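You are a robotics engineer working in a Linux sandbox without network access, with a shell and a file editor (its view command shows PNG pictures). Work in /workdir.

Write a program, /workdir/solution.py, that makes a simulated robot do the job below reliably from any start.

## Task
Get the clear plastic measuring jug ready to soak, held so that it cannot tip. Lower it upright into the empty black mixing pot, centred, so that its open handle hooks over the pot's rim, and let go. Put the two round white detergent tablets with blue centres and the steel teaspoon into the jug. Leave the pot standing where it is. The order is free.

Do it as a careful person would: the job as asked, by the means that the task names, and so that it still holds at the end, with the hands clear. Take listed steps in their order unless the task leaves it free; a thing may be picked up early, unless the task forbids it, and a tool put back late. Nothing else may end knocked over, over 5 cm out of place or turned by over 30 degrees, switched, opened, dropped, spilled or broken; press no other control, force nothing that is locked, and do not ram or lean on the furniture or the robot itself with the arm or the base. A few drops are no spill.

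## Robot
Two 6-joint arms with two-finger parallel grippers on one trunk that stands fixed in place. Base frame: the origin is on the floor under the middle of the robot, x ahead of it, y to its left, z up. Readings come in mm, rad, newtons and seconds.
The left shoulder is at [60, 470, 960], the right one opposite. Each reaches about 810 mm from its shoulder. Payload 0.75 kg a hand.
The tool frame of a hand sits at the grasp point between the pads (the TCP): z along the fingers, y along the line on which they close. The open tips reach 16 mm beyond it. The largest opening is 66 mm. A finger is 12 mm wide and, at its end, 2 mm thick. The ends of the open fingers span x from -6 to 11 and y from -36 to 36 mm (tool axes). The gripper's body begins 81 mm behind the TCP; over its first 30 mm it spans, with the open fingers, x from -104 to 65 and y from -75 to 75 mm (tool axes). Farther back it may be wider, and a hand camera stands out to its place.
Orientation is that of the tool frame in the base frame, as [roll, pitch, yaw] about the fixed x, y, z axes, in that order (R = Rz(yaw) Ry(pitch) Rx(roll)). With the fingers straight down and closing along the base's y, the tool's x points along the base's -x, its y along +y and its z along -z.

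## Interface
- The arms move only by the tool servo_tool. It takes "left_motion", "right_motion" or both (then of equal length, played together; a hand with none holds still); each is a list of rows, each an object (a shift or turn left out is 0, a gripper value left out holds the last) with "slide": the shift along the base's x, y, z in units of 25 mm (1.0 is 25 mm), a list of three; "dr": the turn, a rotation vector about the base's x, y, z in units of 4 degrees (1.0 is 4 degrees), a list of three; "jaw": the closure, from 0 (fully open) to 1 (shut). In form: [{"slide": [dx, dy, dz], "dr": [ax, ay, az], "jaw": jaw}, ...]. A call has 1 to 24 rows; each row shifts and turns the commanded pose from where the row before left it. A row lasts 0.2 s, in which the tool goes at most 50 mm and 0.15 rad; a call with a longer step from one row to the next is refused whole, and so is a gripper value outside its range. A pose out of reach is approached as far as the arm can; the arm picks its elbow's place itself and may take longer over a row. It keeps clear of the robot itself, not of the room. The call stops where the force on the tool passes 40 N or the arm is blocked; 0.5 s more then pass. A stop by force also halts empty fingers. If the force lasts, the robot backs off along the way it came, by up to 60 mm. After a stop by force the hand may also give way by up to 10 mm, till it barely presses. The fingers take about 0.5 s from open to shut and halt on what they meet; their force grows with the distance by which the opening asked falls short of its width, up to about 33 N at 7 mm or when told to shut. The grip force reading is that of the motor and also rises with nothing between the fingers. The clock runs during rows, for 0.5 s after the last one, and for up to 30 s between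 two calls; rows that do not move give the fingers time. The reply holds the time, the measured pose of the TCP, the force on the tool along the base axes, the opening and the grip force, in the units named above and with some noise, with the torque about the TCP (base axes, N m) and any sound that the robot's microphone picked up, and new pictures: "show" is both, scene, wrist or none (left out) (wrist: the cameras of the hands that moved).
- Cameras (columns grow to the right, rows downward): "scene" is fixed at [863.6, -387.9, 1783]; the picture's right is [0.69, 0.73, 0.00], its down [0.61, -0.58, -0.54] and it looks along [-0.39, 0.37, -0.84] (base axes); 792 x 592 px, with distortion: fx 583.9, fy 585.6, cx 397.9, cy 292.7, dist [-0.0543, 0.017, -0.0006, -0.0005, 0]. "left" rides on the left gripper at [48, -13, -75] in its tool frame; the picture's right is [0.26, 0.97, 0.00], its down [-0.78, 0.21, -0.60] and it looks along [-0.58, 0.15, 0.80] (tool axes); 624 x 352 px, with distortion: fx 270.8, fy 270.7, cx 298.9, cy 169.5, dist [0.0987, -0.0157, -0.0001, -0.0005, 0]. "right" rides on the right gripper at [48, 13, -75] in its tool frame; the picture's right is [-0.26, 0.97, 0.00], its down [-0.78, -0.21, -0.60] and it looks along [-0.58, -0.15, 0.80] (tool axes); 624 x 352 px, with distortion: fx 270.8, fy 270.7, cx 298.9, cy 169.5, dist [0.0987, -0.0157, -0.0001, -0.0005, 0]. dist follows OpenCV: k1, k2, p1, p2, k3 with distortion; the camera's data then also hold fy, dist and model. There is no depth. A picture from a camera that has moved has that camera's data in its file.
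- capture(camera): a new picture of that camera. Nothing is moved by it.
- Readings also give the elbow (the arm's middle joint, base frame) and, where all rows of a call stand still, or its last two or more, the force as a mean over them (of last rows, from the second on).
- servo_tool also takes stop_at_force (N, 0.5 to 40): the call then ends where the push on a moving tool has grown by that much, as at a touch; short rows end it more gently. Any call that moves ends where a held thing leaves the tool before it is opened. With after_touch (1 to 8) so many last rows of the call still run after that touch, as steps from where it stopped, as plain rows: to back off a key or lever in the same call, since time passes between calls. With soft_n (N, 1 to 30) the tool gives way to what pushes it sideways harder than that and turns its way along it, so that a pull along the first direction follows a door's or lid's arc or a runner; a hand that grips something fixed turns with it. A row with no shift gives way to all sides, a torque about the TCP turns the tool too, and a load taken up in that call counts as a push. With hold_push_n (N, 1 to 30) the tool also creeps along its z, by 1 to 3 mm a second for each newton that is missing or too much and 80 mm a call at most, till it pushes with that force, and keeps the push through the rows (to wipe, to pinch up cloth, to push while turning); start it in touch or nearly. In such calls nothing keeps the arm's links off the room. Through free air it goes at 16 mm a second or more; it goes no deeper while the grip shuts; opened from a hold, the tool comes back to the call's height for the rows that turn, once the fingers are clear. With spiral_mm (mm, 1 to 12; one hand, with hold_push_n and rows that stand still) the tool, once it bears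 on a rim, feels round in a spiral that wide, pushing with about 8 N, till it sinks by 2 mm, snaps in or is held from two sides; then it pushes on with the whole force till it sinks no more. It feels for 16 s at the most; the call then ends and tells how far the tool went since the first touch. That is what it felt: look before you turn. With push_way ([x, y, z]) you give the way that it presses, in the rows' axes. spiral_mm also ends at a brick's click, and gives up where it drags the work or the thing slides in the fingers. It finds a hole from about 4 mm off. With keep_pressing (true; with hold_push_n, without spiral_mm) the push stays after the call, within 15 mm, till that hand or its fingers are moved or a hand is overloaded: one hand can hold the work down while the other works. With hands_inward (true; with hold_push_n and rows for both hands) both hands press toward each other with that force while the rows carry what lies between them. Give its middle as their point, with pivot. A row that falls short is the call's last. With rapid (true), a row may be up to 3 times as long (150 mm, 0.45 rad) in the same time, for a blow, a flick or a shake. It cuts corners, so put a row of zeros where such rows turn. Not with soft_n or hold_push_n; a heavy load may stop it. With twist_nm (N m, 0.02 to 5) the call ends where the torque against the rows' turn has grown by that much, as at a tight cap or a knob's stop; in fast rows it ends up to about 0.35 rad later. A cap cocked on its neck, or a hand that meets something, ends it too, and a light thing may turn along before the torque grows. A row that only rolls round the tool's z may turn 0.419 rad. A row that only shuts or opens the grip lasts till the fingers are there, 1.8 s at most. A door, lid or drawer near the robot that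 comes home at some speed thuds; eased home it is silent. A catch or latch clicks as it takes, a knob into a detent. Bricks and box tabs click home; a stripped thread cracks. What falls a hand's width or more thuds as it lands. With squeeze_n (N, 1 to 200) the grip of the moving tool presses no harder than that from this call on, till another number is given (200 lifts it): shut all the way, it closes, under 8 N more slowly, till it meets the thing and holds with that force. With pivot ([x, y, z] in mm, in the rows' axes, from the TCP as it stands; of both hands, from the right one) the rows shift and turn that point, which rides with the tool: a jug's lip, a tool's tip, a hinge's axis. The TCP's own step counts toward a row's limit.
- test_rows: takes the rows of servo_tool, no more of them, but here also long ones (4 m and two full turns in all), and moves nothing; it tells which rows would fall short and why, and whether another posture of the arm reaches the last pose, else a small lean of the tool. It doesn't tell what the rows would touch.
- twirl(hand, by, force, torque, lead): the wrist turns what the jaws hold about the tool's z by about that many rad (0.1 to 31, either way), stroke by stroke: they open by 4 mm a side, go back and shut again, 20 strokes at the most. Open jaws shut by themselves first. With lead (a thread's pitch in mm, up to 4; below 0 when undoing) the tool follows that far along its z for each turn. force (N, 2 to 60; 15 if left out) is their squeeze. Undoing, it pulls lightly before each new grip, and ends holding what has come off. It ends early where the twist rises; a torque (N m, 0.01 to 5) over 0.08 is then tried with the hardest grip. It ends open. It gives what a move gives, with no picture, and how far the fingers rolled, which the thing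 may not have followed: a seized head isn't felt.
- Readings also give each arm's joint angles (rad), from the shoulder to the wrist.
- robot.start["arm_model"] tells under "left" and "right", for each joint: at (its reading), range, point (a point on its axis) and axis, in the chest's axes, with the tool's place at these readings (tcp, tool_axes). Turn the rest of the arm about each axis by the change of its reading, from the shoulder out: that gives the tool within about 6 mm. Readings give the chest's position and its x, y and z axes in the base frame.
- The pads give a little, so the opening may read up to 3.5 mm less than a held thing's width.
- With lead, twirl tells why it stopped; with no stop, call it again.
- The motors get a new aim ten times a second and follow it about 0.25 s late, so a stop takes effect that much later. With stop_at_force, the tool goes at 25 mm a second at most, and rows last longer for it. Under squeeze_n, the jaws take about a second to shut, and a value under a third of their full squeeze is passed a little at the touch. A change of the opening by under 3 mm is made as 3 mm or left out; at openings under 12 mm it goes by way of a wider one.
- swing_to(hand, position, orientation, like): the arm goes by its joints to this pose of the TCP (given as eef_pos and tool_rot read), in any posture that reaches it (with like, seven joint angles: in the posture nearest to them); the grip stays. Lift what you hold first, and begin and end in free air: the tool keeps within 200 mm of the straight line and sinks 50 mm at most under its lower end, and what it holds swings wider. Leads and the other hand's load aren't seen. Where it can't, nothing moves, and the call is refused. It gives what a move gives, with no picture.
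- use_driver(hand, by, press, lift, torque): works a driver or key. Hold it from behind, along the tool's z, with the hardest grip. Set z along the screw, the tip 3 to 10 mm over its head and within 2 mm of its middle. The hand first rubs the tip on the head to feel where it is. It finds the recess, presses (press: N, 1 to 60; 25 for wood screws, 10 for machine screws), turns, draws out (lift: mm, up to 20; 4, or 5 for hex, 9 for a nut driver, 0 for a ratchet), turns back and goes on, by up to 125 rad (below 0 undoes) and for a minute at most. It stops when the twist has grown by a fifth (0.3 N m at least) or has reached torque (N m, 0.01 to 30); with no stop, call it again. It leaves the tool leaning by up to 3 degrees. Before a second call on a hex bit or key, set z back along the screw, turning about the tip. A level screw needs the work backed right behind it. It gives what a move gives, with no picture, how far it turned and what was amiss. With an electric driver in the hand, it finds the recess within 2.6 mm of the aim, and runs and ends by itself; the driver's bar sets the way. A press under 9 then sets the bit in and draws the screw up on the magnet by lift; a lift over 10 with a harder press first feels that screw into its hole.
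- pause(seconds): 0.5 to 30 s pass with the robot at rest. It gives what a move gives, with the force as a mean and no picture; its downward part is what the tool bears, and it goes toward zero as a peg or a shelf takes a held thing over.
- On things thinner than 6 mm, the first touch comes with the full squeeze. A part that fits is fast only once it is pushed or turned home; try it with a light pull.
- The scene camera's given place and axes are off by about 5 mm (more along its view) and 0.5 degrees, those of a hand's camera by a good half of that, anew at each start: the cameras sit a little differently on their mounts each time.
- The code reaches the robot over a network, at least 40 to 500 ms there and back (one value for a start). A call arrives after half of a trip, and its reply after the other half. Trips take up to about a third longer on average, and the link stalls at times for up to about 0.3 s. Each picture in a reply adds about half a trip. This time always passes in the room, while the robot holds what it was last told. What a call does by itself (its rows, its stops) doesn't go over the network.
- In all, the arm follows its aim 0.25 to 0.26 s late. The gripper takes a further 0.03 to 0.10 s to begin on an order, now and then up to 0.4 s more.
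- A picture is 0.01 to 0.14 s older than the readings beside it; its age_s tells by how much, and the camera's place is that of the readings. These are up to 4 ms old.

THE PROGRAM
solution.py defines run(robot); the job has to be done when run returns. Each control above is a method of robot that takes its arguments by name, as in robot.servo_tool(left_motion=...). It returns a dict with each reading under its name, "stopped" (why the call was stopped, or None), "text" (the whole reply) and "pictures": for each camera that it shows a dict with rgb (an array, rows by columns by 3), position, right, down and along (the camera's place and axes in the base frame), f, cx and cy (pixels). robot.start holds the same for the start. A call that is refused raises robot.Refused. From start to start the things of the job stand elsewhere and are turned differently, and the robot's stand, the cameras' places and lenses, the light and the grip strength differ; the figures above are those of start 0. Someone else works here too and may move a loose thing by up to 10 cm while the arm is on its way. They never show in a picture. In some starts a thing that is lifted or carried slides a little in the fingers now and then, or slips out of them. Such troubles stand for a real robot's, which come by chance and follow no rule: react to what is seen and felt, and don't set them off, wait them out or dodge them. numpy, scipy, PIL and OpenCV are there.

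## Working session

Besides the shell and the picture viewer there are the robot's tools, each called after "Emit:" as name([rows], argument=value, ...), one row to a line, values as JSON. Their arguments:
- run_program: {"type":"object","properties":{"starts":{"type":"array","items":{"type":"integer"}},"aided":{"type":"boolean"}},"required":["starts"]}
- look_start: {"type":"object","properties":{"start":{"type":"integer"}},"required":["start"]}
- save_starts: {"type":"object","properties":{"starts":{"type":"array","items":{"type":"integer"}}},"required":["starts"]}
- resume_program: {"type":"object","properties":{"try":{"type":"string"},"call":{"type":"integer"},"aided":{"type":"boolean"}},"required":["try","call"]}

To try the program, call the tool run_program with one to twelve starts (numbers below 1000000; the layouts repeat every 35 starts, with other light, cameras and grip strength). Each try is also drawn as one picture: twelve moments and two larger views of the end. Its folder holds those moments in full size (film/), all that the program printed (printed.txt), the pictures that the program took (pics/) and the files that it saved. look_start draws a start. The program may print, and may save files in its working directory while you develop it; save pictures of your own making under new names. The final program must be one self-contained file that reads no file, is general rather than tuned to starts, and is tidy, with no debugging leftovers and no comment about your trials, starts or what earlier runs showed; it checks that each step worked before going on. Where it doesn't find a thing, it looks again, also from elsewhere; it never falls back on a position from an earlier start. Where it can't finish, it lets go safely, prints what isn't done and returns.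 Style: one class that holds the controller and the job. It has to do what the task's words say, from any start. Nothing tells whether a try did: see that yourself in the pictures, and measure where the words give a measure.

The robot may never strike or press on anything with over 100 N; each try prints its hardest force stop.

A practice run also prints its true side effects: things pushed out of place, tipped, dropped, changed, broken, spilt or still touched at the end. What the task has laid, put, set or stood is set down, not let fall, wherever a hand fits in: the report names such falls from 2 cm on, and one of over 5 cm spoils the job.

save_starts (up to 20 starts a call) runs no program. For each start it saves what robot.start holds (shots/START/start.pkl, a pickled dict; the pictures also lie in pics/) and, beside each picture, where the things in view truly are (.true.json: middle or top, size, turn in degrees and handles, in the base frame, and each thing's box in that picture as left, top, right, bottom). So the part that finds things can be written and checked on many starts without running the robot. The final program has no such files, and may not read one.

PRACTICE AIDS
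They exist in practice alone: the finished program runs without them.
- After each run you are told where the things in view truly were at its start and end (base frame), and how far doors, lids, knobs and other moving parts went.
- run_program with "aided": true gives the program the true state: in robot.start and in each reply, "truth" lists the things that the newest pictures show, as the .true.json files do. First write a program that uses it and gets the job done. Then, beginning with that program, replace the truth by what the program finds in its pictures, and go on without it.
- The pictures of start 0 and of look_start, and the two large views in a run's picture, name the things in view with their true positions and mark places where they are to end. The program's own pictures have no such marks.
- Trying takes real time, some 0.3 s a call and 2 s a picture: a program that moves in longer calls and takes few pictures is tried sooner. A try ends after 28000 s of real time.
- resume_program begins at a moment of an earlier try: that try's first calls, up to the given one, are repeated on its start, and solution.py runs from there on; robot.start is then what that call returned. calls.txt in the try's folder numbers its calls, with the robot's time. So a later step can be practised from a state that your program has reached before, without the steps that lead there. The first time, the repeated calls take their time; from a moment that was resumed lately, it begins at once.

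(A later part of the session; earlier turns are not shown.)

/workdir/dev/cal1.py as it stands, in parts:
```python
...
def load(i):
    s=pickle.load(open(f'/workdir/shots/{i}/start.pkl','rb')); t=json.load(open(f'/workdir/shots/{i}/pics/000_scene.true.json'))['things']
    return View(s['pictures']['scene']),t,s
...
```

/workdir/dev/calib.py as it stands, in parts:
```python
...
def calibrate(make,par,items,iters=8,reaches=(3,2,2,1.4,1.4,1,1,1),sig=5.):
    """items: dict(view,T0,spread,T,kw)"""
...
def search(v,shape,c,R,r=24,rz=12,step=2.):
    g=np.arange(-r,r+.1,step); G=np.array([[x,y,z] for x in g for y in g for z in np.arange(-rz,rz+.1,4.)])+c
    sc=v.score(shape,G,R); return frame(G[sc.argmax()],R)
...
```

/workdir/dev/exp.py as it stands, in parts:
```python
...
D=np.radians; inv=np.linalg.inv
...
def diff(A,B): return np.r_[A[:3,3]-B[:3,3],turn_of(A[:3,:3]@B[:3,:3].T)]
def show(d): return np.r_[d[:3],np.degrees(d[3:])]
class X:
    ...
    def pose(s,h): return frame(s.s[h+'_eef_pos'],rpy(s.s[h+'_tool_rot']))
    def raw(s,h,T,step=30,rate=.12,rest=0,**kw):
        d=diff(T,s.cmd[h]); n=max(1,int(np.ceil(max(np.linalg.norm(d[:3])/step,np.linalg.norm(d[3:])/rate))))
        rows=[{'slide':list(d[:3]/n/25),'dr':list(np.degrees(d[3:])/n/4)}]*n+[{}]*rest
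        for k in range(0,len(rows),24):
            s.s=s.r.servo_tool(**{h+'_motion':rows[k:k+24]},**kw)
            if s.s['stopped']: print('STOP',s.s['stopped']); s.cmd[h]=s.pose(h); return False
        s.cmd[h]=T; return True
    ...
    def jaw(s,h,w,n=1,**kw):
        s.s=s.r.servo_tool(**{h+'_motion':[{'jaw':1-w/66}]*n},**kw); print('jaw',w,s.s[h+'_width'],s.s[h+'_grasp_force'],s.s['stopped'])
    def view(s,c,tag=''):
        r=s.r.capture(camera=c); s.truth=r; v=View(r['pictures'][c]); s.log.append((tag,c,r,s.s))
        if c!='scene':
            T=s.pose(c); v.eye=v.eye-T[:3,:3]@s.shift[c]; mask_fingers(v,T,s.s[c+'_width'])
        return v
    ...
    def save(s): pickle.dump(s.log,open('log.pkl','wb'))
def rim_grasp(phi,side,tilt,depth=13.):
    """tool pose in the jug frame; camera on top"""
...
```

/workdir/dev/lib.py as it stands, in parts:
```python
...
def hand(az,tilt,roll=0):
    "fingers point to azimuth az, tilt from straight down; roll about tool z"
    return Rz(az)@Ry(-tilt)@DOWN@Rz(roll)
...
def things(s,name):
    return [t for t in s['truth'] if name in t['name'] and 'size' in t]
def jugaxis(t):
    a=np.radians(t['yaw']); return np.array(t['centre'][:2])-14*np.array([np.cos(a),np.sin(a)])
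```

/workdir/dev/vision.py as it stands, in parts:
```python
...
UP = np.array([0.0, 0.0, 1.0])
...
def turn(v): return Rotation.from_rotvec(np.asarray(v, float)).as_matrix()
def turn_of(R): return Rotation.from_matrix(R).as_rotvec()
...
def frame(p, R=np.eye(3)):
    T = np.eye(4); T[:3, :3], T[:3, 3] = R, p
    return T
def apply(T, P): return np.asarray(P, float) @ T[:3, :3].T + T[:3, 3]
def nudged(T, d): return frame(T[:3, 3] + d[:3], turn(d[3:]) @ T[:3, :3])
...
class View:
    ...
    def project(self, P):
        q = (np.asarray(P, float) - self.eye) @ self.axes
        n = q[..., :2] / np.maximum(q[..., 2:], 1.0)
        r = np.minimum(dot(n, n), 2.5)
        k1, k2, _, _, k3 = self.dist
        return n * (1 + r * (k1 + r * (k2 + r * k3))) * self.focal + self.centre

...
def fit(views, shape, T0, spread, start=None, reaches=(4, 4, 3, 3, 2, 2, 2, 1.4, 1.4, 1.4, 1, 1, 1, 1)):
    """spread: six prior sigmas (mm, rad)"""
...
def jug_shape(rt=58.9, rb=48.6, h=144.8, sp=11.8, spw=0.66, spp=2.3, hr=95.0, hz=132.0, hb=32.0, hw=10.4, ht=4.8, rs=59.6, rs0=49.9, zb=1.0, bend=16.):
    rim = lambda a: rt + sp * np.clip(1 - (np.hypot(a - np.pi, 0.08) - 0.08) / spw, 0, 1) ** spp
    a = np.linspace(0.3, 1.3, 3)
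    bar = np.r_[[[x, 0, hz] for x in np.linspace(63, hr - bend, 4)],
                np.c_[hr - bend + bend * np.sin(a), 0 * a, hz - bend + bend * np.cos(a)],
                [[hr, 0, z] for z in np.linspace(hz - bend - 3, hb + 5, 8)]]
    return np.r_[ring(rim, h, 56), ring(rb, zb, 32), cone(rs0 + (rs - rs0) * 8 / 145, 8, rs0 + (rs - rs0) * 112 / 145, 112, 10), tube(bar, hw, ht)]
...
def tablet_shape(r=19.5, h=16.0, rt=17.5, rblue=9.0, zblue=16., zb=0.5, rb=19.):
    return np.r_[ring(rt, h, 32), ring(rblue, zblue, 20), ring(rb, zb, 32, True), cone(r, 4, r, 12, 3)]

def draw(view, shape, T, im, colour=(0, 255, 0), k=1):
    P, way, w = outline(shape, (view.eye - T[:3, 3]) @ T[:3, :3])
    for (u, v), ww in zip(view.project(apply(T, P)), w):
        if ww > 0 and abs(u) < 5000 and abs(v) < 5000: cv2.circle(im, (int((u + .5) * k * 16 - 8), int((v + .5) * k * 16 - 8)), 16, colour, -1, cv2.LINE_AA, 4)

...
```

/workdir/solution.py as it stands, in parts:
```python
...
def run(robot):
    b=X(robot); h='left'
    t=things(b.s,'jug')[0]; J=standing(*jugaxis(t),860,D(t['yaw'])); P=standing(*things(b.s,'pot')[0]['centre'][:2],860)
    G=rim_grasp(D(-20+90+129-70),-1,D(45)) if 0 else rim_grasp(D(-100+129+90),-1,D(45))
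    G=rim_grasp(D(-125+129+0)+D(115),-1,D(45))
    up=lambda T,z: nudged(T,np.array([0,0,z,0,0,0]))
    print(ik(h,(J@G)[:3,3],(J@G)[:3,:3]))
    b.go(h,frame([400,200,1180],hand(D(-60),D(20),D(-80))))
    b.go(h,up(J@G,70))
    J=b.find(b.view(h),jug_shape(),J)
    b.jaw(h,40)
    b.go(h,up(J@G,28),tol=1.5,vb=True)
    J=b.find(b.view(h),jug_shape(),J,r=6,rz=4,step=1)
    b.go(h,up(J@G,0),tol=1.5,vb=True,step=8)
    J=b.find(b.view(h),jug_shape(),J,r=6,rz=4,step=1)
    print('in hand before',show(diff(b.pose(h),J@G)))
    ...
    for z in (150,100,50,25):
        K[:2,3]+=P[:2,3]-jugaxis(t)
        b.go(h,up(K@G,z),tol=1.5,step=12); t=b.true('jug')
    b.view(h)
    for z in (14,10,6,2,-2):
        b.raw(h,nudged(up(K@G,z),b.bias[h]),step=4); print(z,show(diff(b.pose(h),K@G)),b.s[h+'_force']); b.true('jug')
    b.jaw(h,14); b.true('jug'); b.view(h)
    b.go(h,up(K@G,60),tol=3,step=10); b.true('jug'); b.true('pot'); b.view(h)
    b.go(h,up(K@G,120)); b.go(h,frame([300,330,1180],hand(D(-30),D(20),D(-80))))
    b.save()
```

```bash
cd /workdir; python3 - <<'E'
s=open('solution.py').read()
s=s.replace("    G=rim_grasp(D(-20+90+129-70),-1,D(45)) if 0 else rim_grasp(D(-100+129+90),-1,D(45))\n","").replace("rim_grasp(D(-125+129+0)+D(115),-1,D(45))","rim_grasp(D(-124),-1,D(47))").replace("hand(D(-60),D(20),D(-80))","hand(D(-20),D(25),D(80))").replace("hand(D(-30),D(20),D(-80))","hand(D(-20),D(20),D(80))")
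open('solution.py','w').write(s)
E
```

```text
(no output)
```

Emit:
run_program(starts=[0], aided=true)

```text
start 0: the program ran to its end; ended at 107 s after 88 calls; force stops 0; side effects: none; picture: runs/005_start0/film.png
truly, at the start (base frame, mm): measuring jug middle [549.0, 142.0, 932.0], turned -129.0 degrees; mixing pot middle [358.0, 16.0, 927.0], turned 127.0 degrees; detergent tablet middle [643.0, -92.0, 868.0], turned 45.0 degrees; detergent tablet middle [519.0, -119.0, 868.0], turned -168.0 degrees; teaspoon middle [635.0, -246.0, 867.0], turned 149.0 degrees
truly, at the end (base frame, mm): measuring jug middle [350.0, 4.0, 953.0], turned -152.0 degrees; mixing pot middle [363.0, 17.0, 927.0], turned 129.0 degrees; detergent tablet middle [643.0, -92.0, 868.0], turned 45.0 degrees; detergent tablet middle [519.0, -119.0, 868.0], turned -168.0 degrees; teaspoon middle [635.0, -246.0, 867.0], turned 149.0 degrees
truly, parts that move: front right carcass screw slides from -1 (shut) to 23 (open) mm: 0 at the start, 0 to 0 on the way, 0 at the end; back right carcass screw slides from -1 (shut) to 23 (open) mm: 0 at the start, 0 to 0 on the way, 0 at the end
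 jug [554.0, 145.0, 964.0] -127.0 2 [888.0, 1039.0] [562.4 156.2]
  fit [ 1.1  2.  -2.6  0.7  0.4  0.2] 0.72 28.0
t=47 left [ 542.4  216.  1161.1] err [-0.6  0.4 -2.9  0.4  0.6 -0.1] bias [-0.5 -0.2  5.5] 4 w 3.8 F [-15.2, 14.5, -15.0]
  TRUE jug [553.0, 149.0, 1088.0] -126.0 2 [1012.0, 1165.0] [561.2 160.3]
  fit [ 0.3  3.3 -1.7  0.9  0.8  0.3] 0.63 29.0
t=55 left [ 364.6   66.8 1161.1] err [-0.8 -1.4  1.2 -0.2 -0.  -0.3] bias [-1.4  5.  22. ] 3 w 3.8 F [-0.2, -0.7, -10.5]
  TRUE jug [345.0, -4.0, 1093.0] -151.0 2 [1017.0, 1168.0] [357.2   2.8]
t=65 left [ 365.3   80.  1151.1] err [-0.8  2.5  1.6  0.1 -0.1  0.2] bias [-0.3  0.5  6. ] 6 w 3.8 F [-5.6, 15.8, -11.4]
  TRUE jug [346.0, 14.0, 1082.0] -151.0 2 [1006.0, 1158.0] [358.2  20.8]
t=69 left [ 365.1   75.2 1101.1] err [-0.7 -1.  -0.8 -0.2 -0.  -0.1] bias [ 1.8 -1.8 -1.5] 2 w 3.8 F [-3.2, 3.4, 0.1]
  TRUE jug [345.0, 5.0, 1029.0] -151.0 2 [954.0, 1105.0] [357.2  11.8]
t=78 left [ 365.8   79.4 1051.1] err [-0.3  0.1 -3.6  0.5  0.  -0.2] bias [ 0.1 -1.1  6.4] 6 w 3.8 F [-3.0, 4.7, -5.5]
  TRUE jug [344.0, 10.0, 976.0] -152.0 2 [900.0, 1052.0] [356.4  16.6]
t=83 left [ 367.5   78.8 1026.1] err [-0.4  0.1  1.3 -0.2 -0.3 -0.2] bias [ 2.  -1.4 -2.4] 2 w 3.8 F [-0.5, -2.3, 4.8]
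  TRUE jug [346.0, 9.0, 956.0] -152.0 2 [881.0, 1031.0] [358.4  15.6]
14 [ 1.3 -0.5 22.3 -1.  -0.7 -0.1] [1.1, -3.9, 9.9]
  TRUE jug [348.0, 6.0, 954.0] -152.0 2 [878.0, 1029.0] [360.4  12.6]
10 [ 1.7 -0.7 21.5 -1.3 -1.2 -0.1] [0.0, -5.3, 13.9]
  TRUE jug [349.0, 5.0, 953.0] -152.0 2 [877.0, 1029.0] [361.4  11.6]
6 [ 2.4 -0.9 20.8 -1.5 -1.5 -0. ] [0.7, -8.0, 16.7]
  TRUE jug [350.0, 4.0, 953.0] -152.0 3 [877.0, 1030.0] [362.4  10.6]
2 [ 2.8 -1.1 20.4 -1.7 -1.8 -0.3] [0.2, -7.4, 20.6]
  TRUE jug [350.0, 4.0, 953.0] -152.0 3 [876.0, 1030.0] [362.4  10.6]
-2 [ 3.2 -1.2 20.1 -1.9 -2.  -0.3] [-0.7, -6.0, 21.6]
  TRUE jug [351.0, 3.0, 953.0] -152.0 3 [876.0, 1031.0] [363.4   9.6]
jaw 14 14.1 0.5 None
  TRUE jug [351.0, 2.0, 953.0] -152.0 5 [874.0, 1033.0] [363.4   8.6]
t=100 left [ 367.5   78.8 1061.1] err [-0.1 -0.9  1.7 -0.2 -0.   0. ] bias [ 1.  -1.2 17.5] 2 w 13.8 F [2.8, -5.1, -4.1]
  TRUE jug [350.0, 4.0, 953.0] -152.0 5 [874.0, 1033.0] [362.4  10.6]
  TRUE pot [363.0, 17.0, 927.0] 129.0 0 [860.0, 995.0] 
t=103 left [ 367.5   78.8 1121.1] err [-1.1  2.8  0.8  1.4  0.8  0.8] bias [ 0. -0.  0.] 0 w 13.8 F [-7.4, 16.6, -8.4]
t=107 left [ 300.  330. 1180.] err [ 3.4 -1.6  1.4  0.4  1.9 -0.7] bias [ 0. -0.  0.] 0 w 13.8 F [10.1, -6.9, 10.5]
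```

```bash
cd /workdir; head -32 runs/005_start0/printed.txt; P=runs/005_start0/pics; ls $P | grep left.png | tr '\n' ' '; python3 - <<'E'
import cv2,glob,numpy as np
P='/workdir/runs/005_start0/pics/'
L=sorted(glob.glob(P+'*_left.png')); S=sorted(glob.glob(P+'*_scene.png'))
ims=[cv2.imread(L[i]) for i in (2,3,4,-4,-3,-1)]
ims+=[cv2.resize(cv2.imread(S[i])[170:302,250:484],(624,352),interpolation=cv2.INTER_CUBIC) for i in (-4,-1)]
cv2.imwrite('/workdir/dev/m1.png',(255*(np.vstack([np.hstack(ims[k:k+2]) for k in (0,2,4,6)])/255.)**.75).astype(np.uint8))
E
```

```text
mount left [0.3 0.9 2.2] 0.8360866901209704
mount right [ 1.2  2.2 -3.9] 0.8225058455008523
(array([-0.7,  0.4,  1.5,  0.8,  0.9,  1.7]), np.float64(483.69921979027544))
t=5 left [ 400.  200. 1180.] err [ 2.8 -2.  -8.9  1.3  2.8 -0.1] bias [0. 0. 0.] 0 w 65.9 F [13.5, -14.2, 13.0]
t=8 left [ 541.6  207.8 1070.6] err [-3.2  1.7  5.9  0.2  1.6  0.8] bias [0. 0. 0.] 0 w 65.9 F [-0.4, -0.9, 4.9]
  fit [-6.8 13.4 -3.5  1.8  2.5 -0.8] 0.75 101.0
jaw 40 40.0 0.2 None
    e [-1.7  0.9  6.1  0.5  1.3  0.7] bias [0. 0. 0. 0. 0. 0.]
    e [ 0.4  0.4 -1.4  0.1  0.5  0.2] bias [ 1.4 -0.7 -4.8 -0.4 -1.  -0.5]
    e [ 0.9  1.5 -2.5  0.2  0.1  0.4] bias [ 1.1 -1.1 -3.7 -0.5 -1.4 -0.7]
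    e [ 0.8  1.6 -3.8  0.3  0.2  0.2] bias [ 0.4 -2.3 -1.7 -0.6 -1.5 -1. ]
    e [-0.6 -0.2 -4.5  0.4  0.3  0.1] bias [-0.2 -3.6  1.4 -0.9 -1.7 -1.1]
    e [-1.1 -0.6 -5.   0.5  0.6 -0.2] bias [ 0.3 -3.5  5.  -1.2 -1.9 -1.2]
t=18 left [ 541.5  216.9 1027.3] err [-0.6 -1.2 -3.9  0.3  0.4 -0.3] bias [ 1.3 -3.   9.1] 6 w 40.0 F [-2.8, 0.7, -4.2]
  fit [ 2.3  1.5  0.9  0.9 -0.4  1.2] 0.75 64.0
    e [ 0.6  1.5 14.  -1.1 -1.1 -0.1] bias [ 1.3 -3.   9.1 -1.6 -2.4 -1. ]
    e [-0.4 -2.6  1.3 -0.4 -0.6  0. ] bias [ 0.7 -4.2 -2.2 -0.7 -1.6 -0.9]
    e [-1.3 -2.9 -0.3  0.1  0.1 -0.6] bias [ 1.  -2.2 -3.3 -0.4 -1.1 -0.9]
    e [-1.  -1.1 -1.4  0.2 -0.  -0.2] bias [ 2.   0.1 -3.  -0.4 -1.1 -0.5]
    e [ 0.   1.8 -2.5  0.2  0.3  0.1] bias [ 2.8  1.  -2.  -0.6 -1.1 -0.3]
    e [-0.1  2.3 -1.1  0.3  0.4  0.3] bias [ 2.8 -0.5 -0.  -0.7 -1.3 -0.4]
t=28 left [ 541.9  215.9 1001. ] err [ 0.1  1.5 -0.1  0.1  0.1  0.4] bias [ 2.8 -2.4  0.8] 6 w 40.0 F [-9.5, 9.6, -0.5]
  fit [ 0.6 -0.1  0.5  0.1  0.2  1.6] 0.7 63.0
in hand before [ 0.2  2.3 -0.7 -0.  -0.2 -1.1]
jaw 0 3.8 33.0 None
  TRUE jug [551.0, 143.0, 933.0] -127.0 0 [860.0, 1006.0] [559.4 154.2]
  fit [ 4.  -0.5 -1.4 -0.7 -0.7  1.2] 0.73 28.0
t=38 left [ 542.4  216.  1031.1] err [ 1.6 -0.4  2.3 -0.  -0.4 -0.1] bias [ 0.6  0.1 24.7] 3 w 3.8 F [13.2, -12.7, -1.1]
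  TRUE jug [554.0, 145.0, 964.0] -127.0 2 [888.0, 1039.0] [562.4 156.2]
  fit [ 1.1  2.  -2.6  0.7  0.4  0.2] 0.72 28.0
t=47 left [ 542.4  216.  1161.1] err [-0.6  0.4 -2.9  0.4  0.6 -0.1] bias [-0.5 -0.2  5.5] 4 w 3.8 F [-15.2, 14.5, -15.0]
  TRUE jug [553.0, 149.0, 1088.0] -126.0 2 [1012.0, 1165.0] [561.2 160.3]
000_left.png 004_left.png 015_left.png 024_left.png 028_left.png 035_left.png 043_left.png 050_left.png 077_left.png 090_left.png 097_left.png 
```

View /workdir/dev/m1.png

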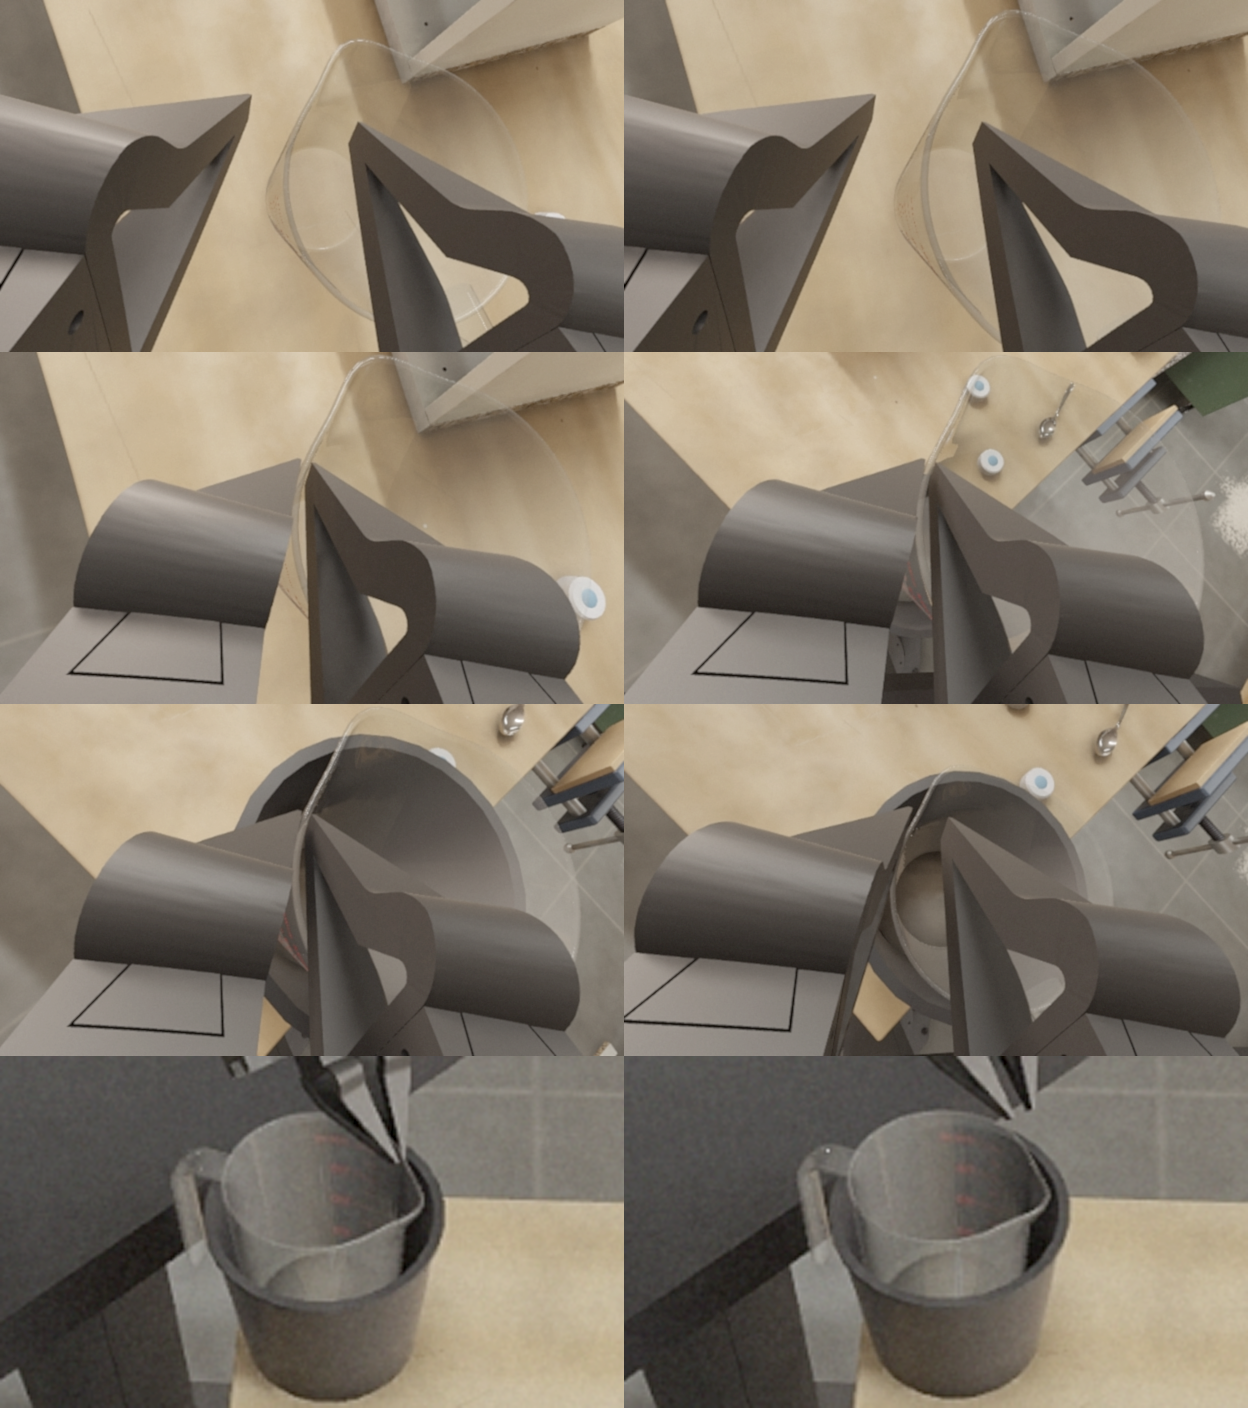

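```bash
cd /workdir; sed -n 56,72p runs/005_start0/calls.txt | tr '\n' ';'; cat > solution.py <<'E'
import sys
sys.path.insert(0,'/workdir/dev')
from exp import *
def run(robot):
    b=X(robot,dict(left=np.array([.3,.9,2.2]),right=np.array([1.2,2.2,-3.9]))); h='left'
    def tr(tag):
        b.view('scene'); t=things(b.truth,'jug')[0]; p=things(b.truth,'pot')[0]
        print(tag,'jug',t['centre'],t['tilt'],t['foot_top_z'],'axis-pot',jugaxis(t)-p['centre'][:2],'pot',p['centre'],'hand',b.pose(h)[:3,3],b.s[h+'_force'])
    T0=b.pose(h); tr('start')
    def mv(x,y,z,rx=0,ry=0): b.raw(h,nudged(T0,np.array([x,y,z,D(rx),D(ry),0])),step=3,rest=1); tr((x,y,z))
    mv(0,0,-10)
    for x,y in ((6,0),(6,6),(0,6),(-6,6),(-6,0),(-6,-6),(0,-6),(6,-6),(0,0),(0,12),(-12,0),(0,-12),(12,0),(0,0)): mv(x,y,-14)
    b.jaw(h,14); tr('open')
E
```

```text
56 73.0 s servo_tool;57 74.0 s servo_tool;58 75.1 s servo_tool;59 76.2 s servo_tool;60 77.2 s servo_tool;61 78.4 s servo_tool;62 78.8 s capture;63 80.4 s servo_tool;64 81.7 s servo_tool;65 82.8 s servo_tool;66 83.2 s capture;67 83.8 s capture;68 85.5 s servo_tool;69 85.8 s capture;70 87.1 s servo_tool;71 87.5 s capture;72 88.8 s servo_tool;
```

Emit:
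resume_program(try="runs/005_start0", call=65, aided=true)

```text
start 0: the program ran to its end; ended at 121 s after 33 calls; force stops 0; side effects: water jug is still touched; picture: runs/006_start0/film.png
truly, at the start (base frame, mm): measuring jug middle [549.0, 142.0, 932.0], turned -129.0 degrees; mixing pot middle [358.0, 16.0, 927.0], turned 127.0 degrees; detergent tablet middle [643.0, -92.0, 868.0], turned 45.0 degrees; detergent tablet middle [519.0, -119.0, 868.0], turned -168.0 degrees; teaspoon middle [635.0, -246.0, 867.0], turned 149.0 degrees
truly, at the end (base frame, mm): measuring jug middle [358.0, 0.0, 954.0], turned -149.0 degrees; mixing pot middle [371.0, 13.0, 928.0], turned 132.0 degrees; detergent tablet middle [643.0, -92.0, 868.0], turned 45.0 degrees; detergent tablet middle [519.0, -119.0, 868.0], turned -168.0 degrees; teaspoon middle [635.0, -246.0, 867.0], turned 149.0 degrees; front right carcass screw middle [756.0, 91.0, 1023.0], slid to 0.0 (shut -1.0, open 23.0)
truly, parts that move: front right carcass screw slides from -1 (shut) to 23 (open) mm: 0 at the start, 0 to 0 on the way, 0 at the end; back right carcass screw slides from -1 (shut) to 23 (open) mm: 0 at the start, 0 to 0 on the way, 0 at the end
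[346.0, 9.0, 956.0] 2 [881.0, 1031.0] axis-pot [-3.6 -1.4] pot [362.0, 17.0, 927.0] hand [ 367.3   79.  1027.4] [-1.5, -2.7, 4.1]
(0, 0, -10) jug [348.0, 6.0, 954.0] 1 [879.0, 1029.0] axis-pot [-2.8 -4.2] pot [363.0, 17.0, 927.0] hand [ 368.2   78.9 1023.7] [0.2, -3.3, 9.2]
(6, 0, -14) jug [351.0, 5.0, 954.0] 2 [878.0, 1029.0] axis-pot [-2.6 -4.4] pot [366.0, 16.0, 928.0] hand [ 371.5   78.2 1022.5] [-4.8, 2.5, 9.8]
(6, 6, -14) jug [352.0, 4.0, 954.0] 3 [877.0, 1030.0] axis-pot [-1.6 -5.4] pot [366.0, 16.0, 928.0] hand [ 372.7   78.8 1021.4] [2.7, -15.6, 14.5]
(0, 6, -14) jug [352.0, 5.0, 954.0] 4 [877.0, 1031.0] axis-pot [-2.6 -5.4] pot [367.0, 17.0, 928.0] hand [ 372.2   80.9 1021.3] [8.7, -15.5, 12.8]
(-6, 6, -14) jug [351.0, 8.0, 954.0] 4 [877.0, 1032.0] axis-pot [-1.8 -4.2] pot [365.0, 19.0, 928.0] hand [ 369.8   83.7 1021.2] [9.6, -15.5, 13.3]
(-6, 0, -14) jug [349.0, 8.0, 953.0] 3 [876.0, 1031.0] axis-pot [-1.9 -5. ] pot [363.0, 20.0, 927.0] hand [ 367.4   83.3 1021. ] [-2.5, 14.7, 2.3]
(-6, -6, -14) jug [349.0, 4.0, 953.0] 4 [876.0, 1031.0] axis-pot [-1.9 -5. ] pot [363.0, 16.0, 927.0] hand [ 366.7   79.3 1021. ] [-5.2, 15.9, 4.5]
(0, -6, -14) jug [350.0, 1.0, 953.0] 4 [876.0, 1031.0] axis-pot [-1.9 -5. ] pot [364.0, 13.0, 927.0] hand [ 367.6   76.3 1021. ] [-8.0, 14.0, 4.1]
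(6, -6, -14) jug [353.0, -1.0, 953.0] 4 [875.0, 1031.0] axis-pot [-1.8 -5.2] pot [367.0, 11.0, 928.0] hand [ 371.3   74.1 1020.8] [-8.9, 13.2, 4.7]
(0, 0, -14) jug [354.0, -1.0, 953.0] 4 [875.0, 1031.0] axis-pot [-0.8 -5.2] pot [367.0, 11.0, 928.0] hand [ 371.5   74.9 1020.6] [6.5, -16.9, 11.8]
(0, 12, -14) jug [351.0, 7.0, 956.0] 6 [877.0, 1034.0] axis-pot [-1.8 -4.2] pot [365.0, 18.0, 930.0] hand [ 369.3   84.9 1020.7] [5.4, -18.4, 11.5]
(-12, 0, -14) jug [348.0, 7.0, 953.0] 5 [874.0, 1032.0] axis-pot [-1.  -6.8] pot [361.0, 21.0, 928.0] hand [ 363.2   84.7 1019.9] [-1.9, 14.2, 3.4]
(0, -12, -14) jug [352.0, -7.0, 953.0] 5 [874.0, 1032.0] axis-pot [-0.9 -7. ] pot [365.0, 7.0, 927.0] hand [ 368.4   70.3 1019.8] [-8.5, 14.7, 3.9]
(12, 0, -14) jug [360.0, -4.0, 953.0] 5 [874.0, 1032.0] axis-pot [-1.8 -6.2] pot [374.0, 9.0, 928.0] hand [ 377.9   72.7 1019.7] [0.8, -14.9, 13.4]
(0, 0, -14) jug [359.0, -1.0, 954.0] 6 [875.0, 1034.0] axis-pot [-1.9 -6. ] pot [373.0, 12.0, 929.0] hand [ 374.9   77.6 1019.9] [10.5, -15.2, 11.4]
jaw 14 14.1 0.8 None
open jug [358.0, 0.0, 954.0] 6 [874.0, 1034.0] axis-pot [-2.  -5.8] pot [372.0, 13.0, 928.0] hand [ 372.4   79.1 1016.6] [5.9, -6.2, 6.4]
```

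```bash
cd /workdir/dev; cat > an1.py <<'E'
from calib import *
from lib import things
from exp import diff, show
np.set_printoptions(precision=1)
log=pickle.load(open('/workdir/runs/005_start0/log.pkl','rb'))
off=None
ims=[]
for tag,c,r,s in log:
    if c!='scene': continue
    j=things(r,'jug')[0]; p=things(r,'pot')[0]
    v=View(r['pictures'][c]); R=turn([0,0,np.radians(j['yaw'])]); c0=np.r_[jugaxis(j),j['centre'][2]-72.5]
    T=search(v,jug_shape(),c0,R,r=10,rz=0); T,q,_=fit([v],jug_shape(),frame(c0,R),[8,8,1,.05,.05,.03],start=T,reaches=(2,2,2,1.4,1.4,1.4,1,1,1,1))
    print(s['t'],j['centre'],j['tilt'],j['size'],'pot',p['centre'],p['yaw'],p['tilt'],'fit',show(diff(T,frame(c0,R))),round(q,2))
log=pickle.load(open('/workdir/runs/004_start0/log.pkl','rb'))
P={t:r['pictures'][c] for t,c,r in log if c=='left'}
g=lambda a:(255*np.clip(a/160.,0,1)**.6).astype(np.uint8)
a=cv2.resize(g(P['a']['rgb'][85:265,150:330,::-1]),None,fx=4,fy=4,interpolation=cv2.INTER_CUBIC)
b=cv2.resize(g(P['m']['rgb'][50:338,130:418,::-1]),(720,720),interpolation=cv2.INTER_CUBIC)
cv2.imwrite('m1.png',np.hstack([a,b]))
E
python3 an1.py
```

```text
30.5 [551.0, 143.0, 933.0] 0 [173.0, 120.0, 145.0] pot [358.0, 16.0, 927.0] 127.0 0 fit [ 1.4  2.8 -0.1 -0.   0.1 -0.5] 0.67
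37.8 [554.0, 145.0, 964.0] 2 [173.0, 120.0, 145.0] pot [358.0, 16.0, 927.0] 127.0 0 fit [ 1.4  5.1 -0.   1.4 -0.5  0.2] 0.66
46.7 [553.0, 149.0, 1088.0] 2 [173.0, 120.0, 145.0] pot [358.0, 16.0, 927.0] 127.0 0 fit [ 1.   6.3 -0.2  2.3 -0.1 -0.1] 0.62
55.3 [345.0, -4.0, 1093.0] 2 [173.0, 120.0, 145.0] pot [358.0, 16.0, 927.0] 127.0 0 fit [ 3.5  6.8 -0.1  1.8 -1.5 -1.2] 0.64
64.7 [346.0, 14.0, 1082.0] 2 [173.0, 120.0, 145.0] pot [358.0, 16.0, 927.0] 127.0 0 fit [ 3.2  6.2  0.   1.6 -1.6 -1.2] 0.63
69.4 [345.0, 5.0, 1029.0] 2 [173.0, 120.0, 145.0] pot [358.0, 16.0, 927.0] 127.0 0 fit [ 1.5  7.3 -0.1  1.9 -1.2 -1.4] 0.66
78.4 [344.0, 10.0, 976.0] 2 [173.0, 120.0, 145.0] pot [360.0, 17.0, 927.0] 128.0 0 fit [ 3.3  6.4  0.   1.7 -1.4 -1.2] 0.57
82.8 [346.0, 9.0, 956.0] 2 [173.0, 120.0, 145.0] pot [362.0, 17.0, 927.0] 128.0 0 fit [ 0.9  8.1  0.1  2.  -0.5 -0.3] 0.55
85.5 [348.0, 6.0, 954.0] 2 [173.0, 120.0, 145.0] pot [363.0, 17.0, 928.0] 129.0 0 fit [ 0.1  8.2  0.1  1.  -0.6  0. ] 0.54
87.1 [349.0, 5.0, 953.0] 2 [173.0, 120.0, 145.0] pot [364.0, 16.0, 928.0] 129.0 0 fit [-0.9  8.5  0.   0.6 -0.6  0.2] 0.53
88.8 [350.0, 4.0, 953.0] 3 [173.0, 120.0, 145.0] pot [364.0, 16.0, 927.0] 129.0 0 fit [-1.   9.2  0.   0.5 -0.9  0.5] 0.54
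90.6 [350.0, 4.0, 953.0] 3 [173.0, 120.0, 145.0] pot [364.0, 15.0, 927.0] 129.0 0 fit [-0.4  8.3  0.   0.2 -1.   0.3] 0.54
92.2 [351.0, 3.0, 953.0] 3 [173.0, 120.0, 145.0] pot [365.0, 15.0, 927.0] 129.0 0 fit [ 0.   8.8  0.   0.1 -1.4  0.3] 0.53
94.0 [351.0, 2.0, 953.0] 5 [173.0, 120.0, 145.0] pot [365.0, 15.0, 928.0] 129.0 0 fit [-0.9  9.3 -0.  -0.6 -1.4  0.8] 0.52
100.3 [350.0, 4.0, 953.0] 5 [173.0, 120.0, 145.0] pot [363.0, 17.0, 927.0] 129.0 0 fit [ 2.7  6.  -0.1 -1.9 -3.  -0.2] 0.54
100.3 [350.0, 4.0, 953.0] 5 [173.0, 120.0, 145.0] pot [363.0, 17.0, 927.0] 129.0 0 fit [ 2.3  6.1 -0.1 -1.7 -2.8 -0.3] 0.55
```

View /workdir/dev/m1.png

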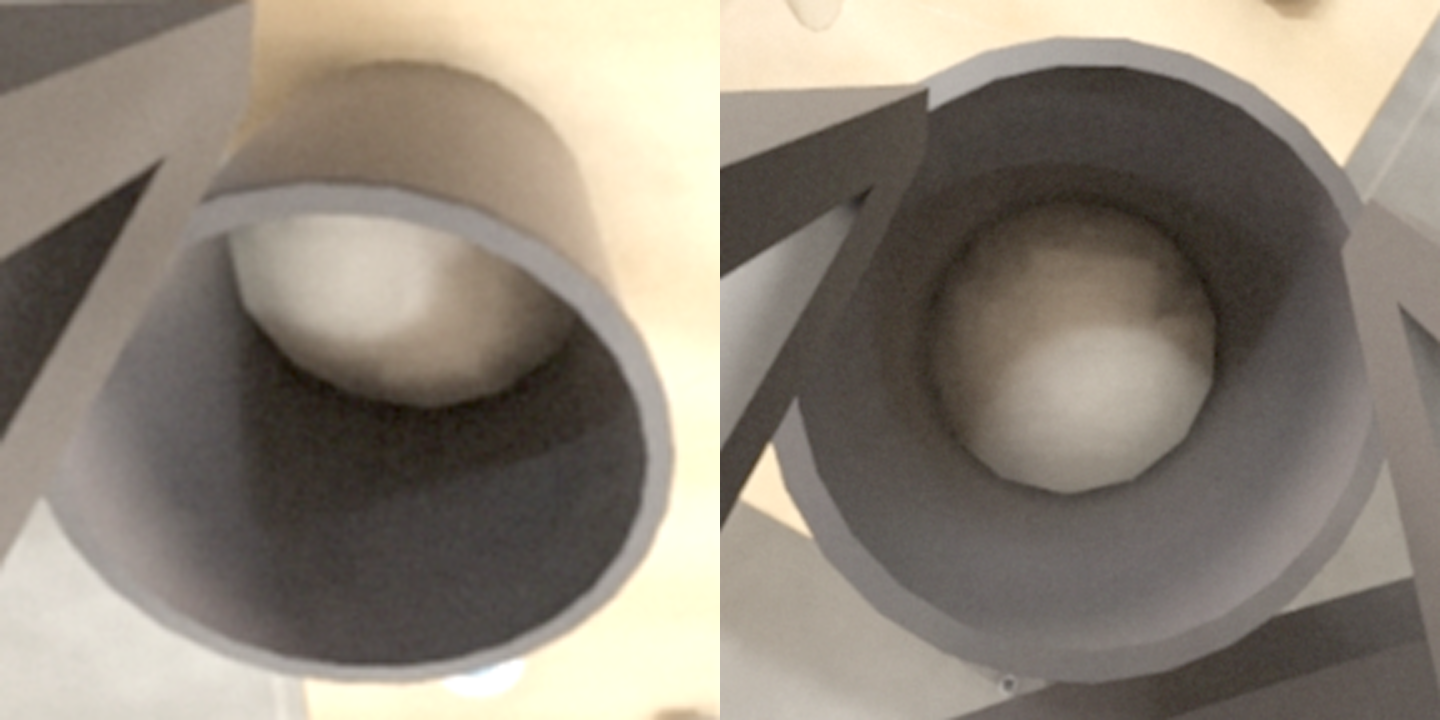

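```bash
cd /workdir; grep -n "6[34]\.[0-9] s" runs/005_start0/calls.txt; cat > solution.py <<'E'
import sys
sys.path.insert(0,'/workdir/dev')
from exp import *
def run(robot):
    b=X(robot,dict(left=np.array([.3,.9,2.2]),right=np.array([1.2,2.2,-3.9]))); h='left'
    def tr(tag):
        b.view('scene'); t=things(b.truth,'jug')[0]; p=things(b.truth,'pot')[0]
        a=D(t['yaw']); M=np.array([[np.cos(a),np.sin(a)],[-np.sin(a),np.cos(a)]]); d=jugaxis(t)-p['centre'][:2]
        print(tag,'base z',t['centre'][2]-932.5,'tilt',t['tilt'],'axis-pot uv',M@d,'pot',p['centre'],p['tilt'],'hand',b.pose(h)[:3,3]); return d
    T0=b.pose(h); tr('start')
    T0=nudged(T0,np.array([0,-5,0,0,0,0])); c=T0[:3,3].copy()
    T0[:3,:3]=turn([D(-1.8),D(1.5),0])@T0[:3,:3]; T0[:3,3]+=[1.8,2.3,0]
    u=np.array([np.cos(D(-151)),np.sin(D(-151)),0]); v=np.cross(UP,u)
    def mv(a,c,z): b.raw(h,nudged(T0,np.r_[a*u+c*v+UP*(z-150),0,0,0]),step=5,rest=1); return tr((a,c,z))
    for z,r in ((112,28),(75,22),(45,18),(28,15)):
        d=mv(0,0,z)
        for a,c in ((r,0),(-r,0),(0,0),(0,r),(0,-r),(0,0)): d=mv(a,c,z)
        T0[:2,3]-=d
    b.save()
E
```

```text
48:48 63.5 s servo_tool
49:49 64.7 s servo_tool
```

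Emit:
resume_program(try="runs/005_start0", call=49, aided=true)

```text
start 0: the program ran to its end; ended at 147 s after 57 calls; force stops 0; side effects: water jug is still touched; picture: runs/007_start0/film.png
truly, at the start (base frame, mm): measuring jug middle [549.0, 142.0, 932.0], turned -129.0 degrees; mixing pot middle [358.0, 16.0, 927.0], turned 127.0 degrees; detergent tablet middle [643.0, -92.0, 868.0], turned 45.0 degrees; detergent tablet middle [519.0, -119.0, 868.0], turned -168.0 degrees; teaspoon middle [635.0, -246.0, 867.0], turned 149.0 degrees
truly, at the end (base frame, mm): measuring jug middle [338.0, 35.0, 964.0], turned -151.0 degrees; mixing pot middle [353.0, 46.0, 927.0], turned 132.0 degrees; detergent tablet middle [643.0, -92.0, 868.0], turned 45.0 degrees; detergent tablet middle [519.0, -119.0, 868.0], turned -168.0 degrees; teaspoon middle [635.0, -246.0, 867.0], turned 149.0 degrees; front right carcass screw middle [756.0, 91.0, 1023.0], slid to 0.0 (shut -1.0, open 23.0)
truly, parts that move: front right carcass screw slides from -1 (shut) to 23 (open) mm: 0 at the start, 0 to 0 on the way, 0 at the end; back right carcass screw slides from -1 (shut) to 23 (open) mm: 0 at the start, 0 to 0 on the way, 0 at the end

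(0, -28, 112) base z 101.5 tilt 1 axis-pot uv [ 3.  -8.6] pot [352.0, 30.0, 927.0] 0 hand [ 354.1   99.6 1103.8]
(0, 0, 112) base z 114.5 tilt 0 axis-pot uv [ 3. 10.] pot [354.0, 25.0, 927.0] 0 hand [ 364.6   80.1 1115.3]
(0, 0, 75) base z 65.5 tilt 1 axis-pot uv [0.4 1.2] pot [354.0, 24.0, 927.0] 0 hand [ 363.1   86.4 1068. ]
(22, 0, 75) base z 66.5 tilt 1 axis-pot uv [8.  0.4] pot [344.0, 20.0, 927.0] 0 hand [ 346.1   79.2 1068.7]
(-22, 0, 75) base z 65.5 tilt 1 axis-pot uv [-1.9  1.3] pot [373.0, 34.0, 927.0] 0 hand [ 383.8   97.7 1067.3]
(0, 0, 75) base z 65.5 tilt 1 axis-pot uv [ 8.8 -0.1] pot [365.0, 30.0, 927.0] 0 hand [ 366.6   89.8 1067.8]
(0, 22, 75) base z 77.5 tilt 0 axis-pot uv [3.3 6.4] pot [365.0, 17.0, 928.0] 0 hand [ 373.6   74.4 1079. ]
(0, -22, 75) base z 67.5 tilt 1 axis-pot uv [ 2.2 -5.9] pot [351.0, 39.0, 927.0] 0 hand [ 354.6  107.4 1070.1]
(0, 0, 75) base z 78.5 tilt 0 axis-pot uv [1.5 7.4] pot [352.0, 35.0, 927.0] 0 hand [ 362.    93.1 1079.5]
(0, 0, 45) base z 48.5 tilt 0 axis-pot uv [1.7 1.6] pot [352.0, 34.0, 927.0] 0 hand [ 360.1   97.6 1050.1]
(18, 0, 45) base z 47.5 tilt 1 axis-pot uv [6.6 0. ] pot [343.0, 30.0, 927.0] 0 hand [ 346.1   91.8 1049.2]
(-18, 0, 45) base z 46.5 tilt 0 axis-pot uv [2.1 0.2] pot [369.0, 42.0, 927.0] 0 hand [ 376.4  106.2 1047.6]
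(0, 0, 45) base z 46.5 tilt 1 axis-pot uv [7.1 0.9] pot [360.0, 38.0, 927.0] 0 hand [ 362.9   99.5 1047.7]
(0, 18, 45) base z 48.5 tilt 0 axis-pot uv [2.3 4.7] pot [360.0, 26.0, 927.0] 0 hand [ 368.8   85.9 1050.1]
(0, -18, 45) base z 35.5 tilt 1 axis-pot uv [ 4.1 -4.7] pot [349.0, 47.0, 927.0] 0 hand [ 352.8  112.9 1038.5]
(0, 0, 45) base z 47.5 tilt 0 axis-pot uv [2.3 4.7] pot [349.0, 41.0, 927.0] 0 hand [ 357.3  101.1 1049.5]
(0, 0, 28) base z 35.5 tilt 1 axis-pot uv [4.5 2.3] pot [352.0, 41.0, 928.0] 0 hand [ 358.2  103.1 1037.2]
(15, 0, 28) base z 33.5 tilt 1 axis-pot uv [ 6.1 -0.9] pot [345.0, 36.0, 927.0] 0 hand [ 347.8   99.6 1035.1]
(-15, 0, 28) base z 33.5 tilt 1 axis-pot uv [4.  1.5] pot [366.0, 48.0, 927.0] 0 hand [ 372.4  110.5 1035. ]
(0, 0, 28) base z 33.5 tilt 1 axis-pot uv [6.2 1.4] pot [358.0, 43.0, 927.0] 0 hand [ 362.1  105.4 1034.4]
(0, 15, 28) base z 30.5 tilt 0 axis-pot uv [4.1 3.7] pot [360.0, 34.0, 927.0] 0 hand [ 366.8   94.9 1032.2]
(0, -15, 28) base z 21.5 tilt 1 axis-pot uv [ 5.2 -0.7] pot [351.0, 54.0, 927.0] 0 hand [ 355.5  116.4 1023.8]
(0, 0, 28) base z 31.5 tilt 1 axis-pot uv [4.5 2.3] pot [353.0, 46.0, 927.0] 0 hand [ 359.   107.2 1032.9]
```

```bash
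cd /workdir
cd dev; cat > cal4.py <<'E'
from calib import *
log=pickle.load(open('/workdir/runs/003_start0/log.pkl','rb')); L={(t,c):r['pictures'][c] for t,c,r in log}
items=[]
for tag,c in (('a',[643,-92]),('a',[519,-119]),('b',[643,-92]),('c',[643,-92]),('d',[643,-92])):
    v=View(L[tag,'right']); c=np.r_[c,860.]
    items.append(dict(view=v,T0=frame(c),spread=[15,15,15,.04,.04,1e-4],T=search(v,tablet_shape(),c,np.eye(3),16,12,1.)))
log=pickle.load(open('/workdir/runs/004_start0/log.pkl','rb')); L={(t,c):r['pictures'][c] for t,c,r in log if c!='read'}
for tag,c in (('j',[643,-92]),('k',[643,-92]),('l',[519,-119]),('m',[519,-119])):
    v=View(L[tag,'left']); c=np.r_[c,860.]
    items.append(dict(view=v,T0=frame(c),spread=[15,15,15,.04,.04,1e-4],T=search(v,tablet_shape(),c,np.eye(3),20,12,1.)))
par=calibrate(tablet_shape,dict(rt=17.5,rblue=9.,zblue=16.,rb=19.,zb=.5),items,reaches=(1.4,1.4,1,1,1,1,1,1),sig=1.)
ims=[]
for it in items:
    v=it['view']; print(it['T'][:3,3]-it['T0'][:3,3],np.degrees(turn_of(it['T'][:3,:3])),round(it['q'],2))
    k=300/np.ptp(v.project(apply(it['T'],tablet_shape()[:,:3])),axis=0).max()*.8
    im=cv2.resize(v.rgb[:,:,::-1],None,fx=k,fy=k,interpolation=cv2.INTER_CUBIC); draw(v,tablet_shape(**par),it['T'],im,k=k)
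    u=v.project(apply(it['T'],[0,0,8]))*k; ims.append(cv2.getRectSubPix(im,(300,300),tuple(map(float,u))))
cv2.imwrite('m1.png',np.vstack([np.hstack(ims[:4]),np.hstack(ims[4:8])]))
E
python3 cal4.py
```

```text
{'rt': 19.09, 'rblue': 8.17, 'zblue': 16.56, 'rb': 18.36, 'zb': 0.52} q 0.796
[ 3.82 -3.99  0.78] [-0.15 -0.34  0.  ] 0.77
[ 2.55 -5.5   1.1 ] [-0.12 -0.37  0.  ] 0.82
[-1.94 -1.71  4.49] [-0.23 -0.52  0.  ] 0.78
[-3.67  3.52  1.99] [-0.09  0.39 -0.  ] 0.79
[-5.92  6.34  2.16] [-1.5   0.42  0.  ] 0.76
[  2.86   9.09 -18.18] [-0.47 -0.1   0.  ] 0.78
[ -7.93  11.11 -11.54] [-0.01  0.1   0.  ] 0.8
[-3.24 15.49 -9.51] [0.05 0.1  0.  ] 0.83
[-2.78 13.83 -7.46] [ 0.2   0.18 -0.  ] 0.83
```

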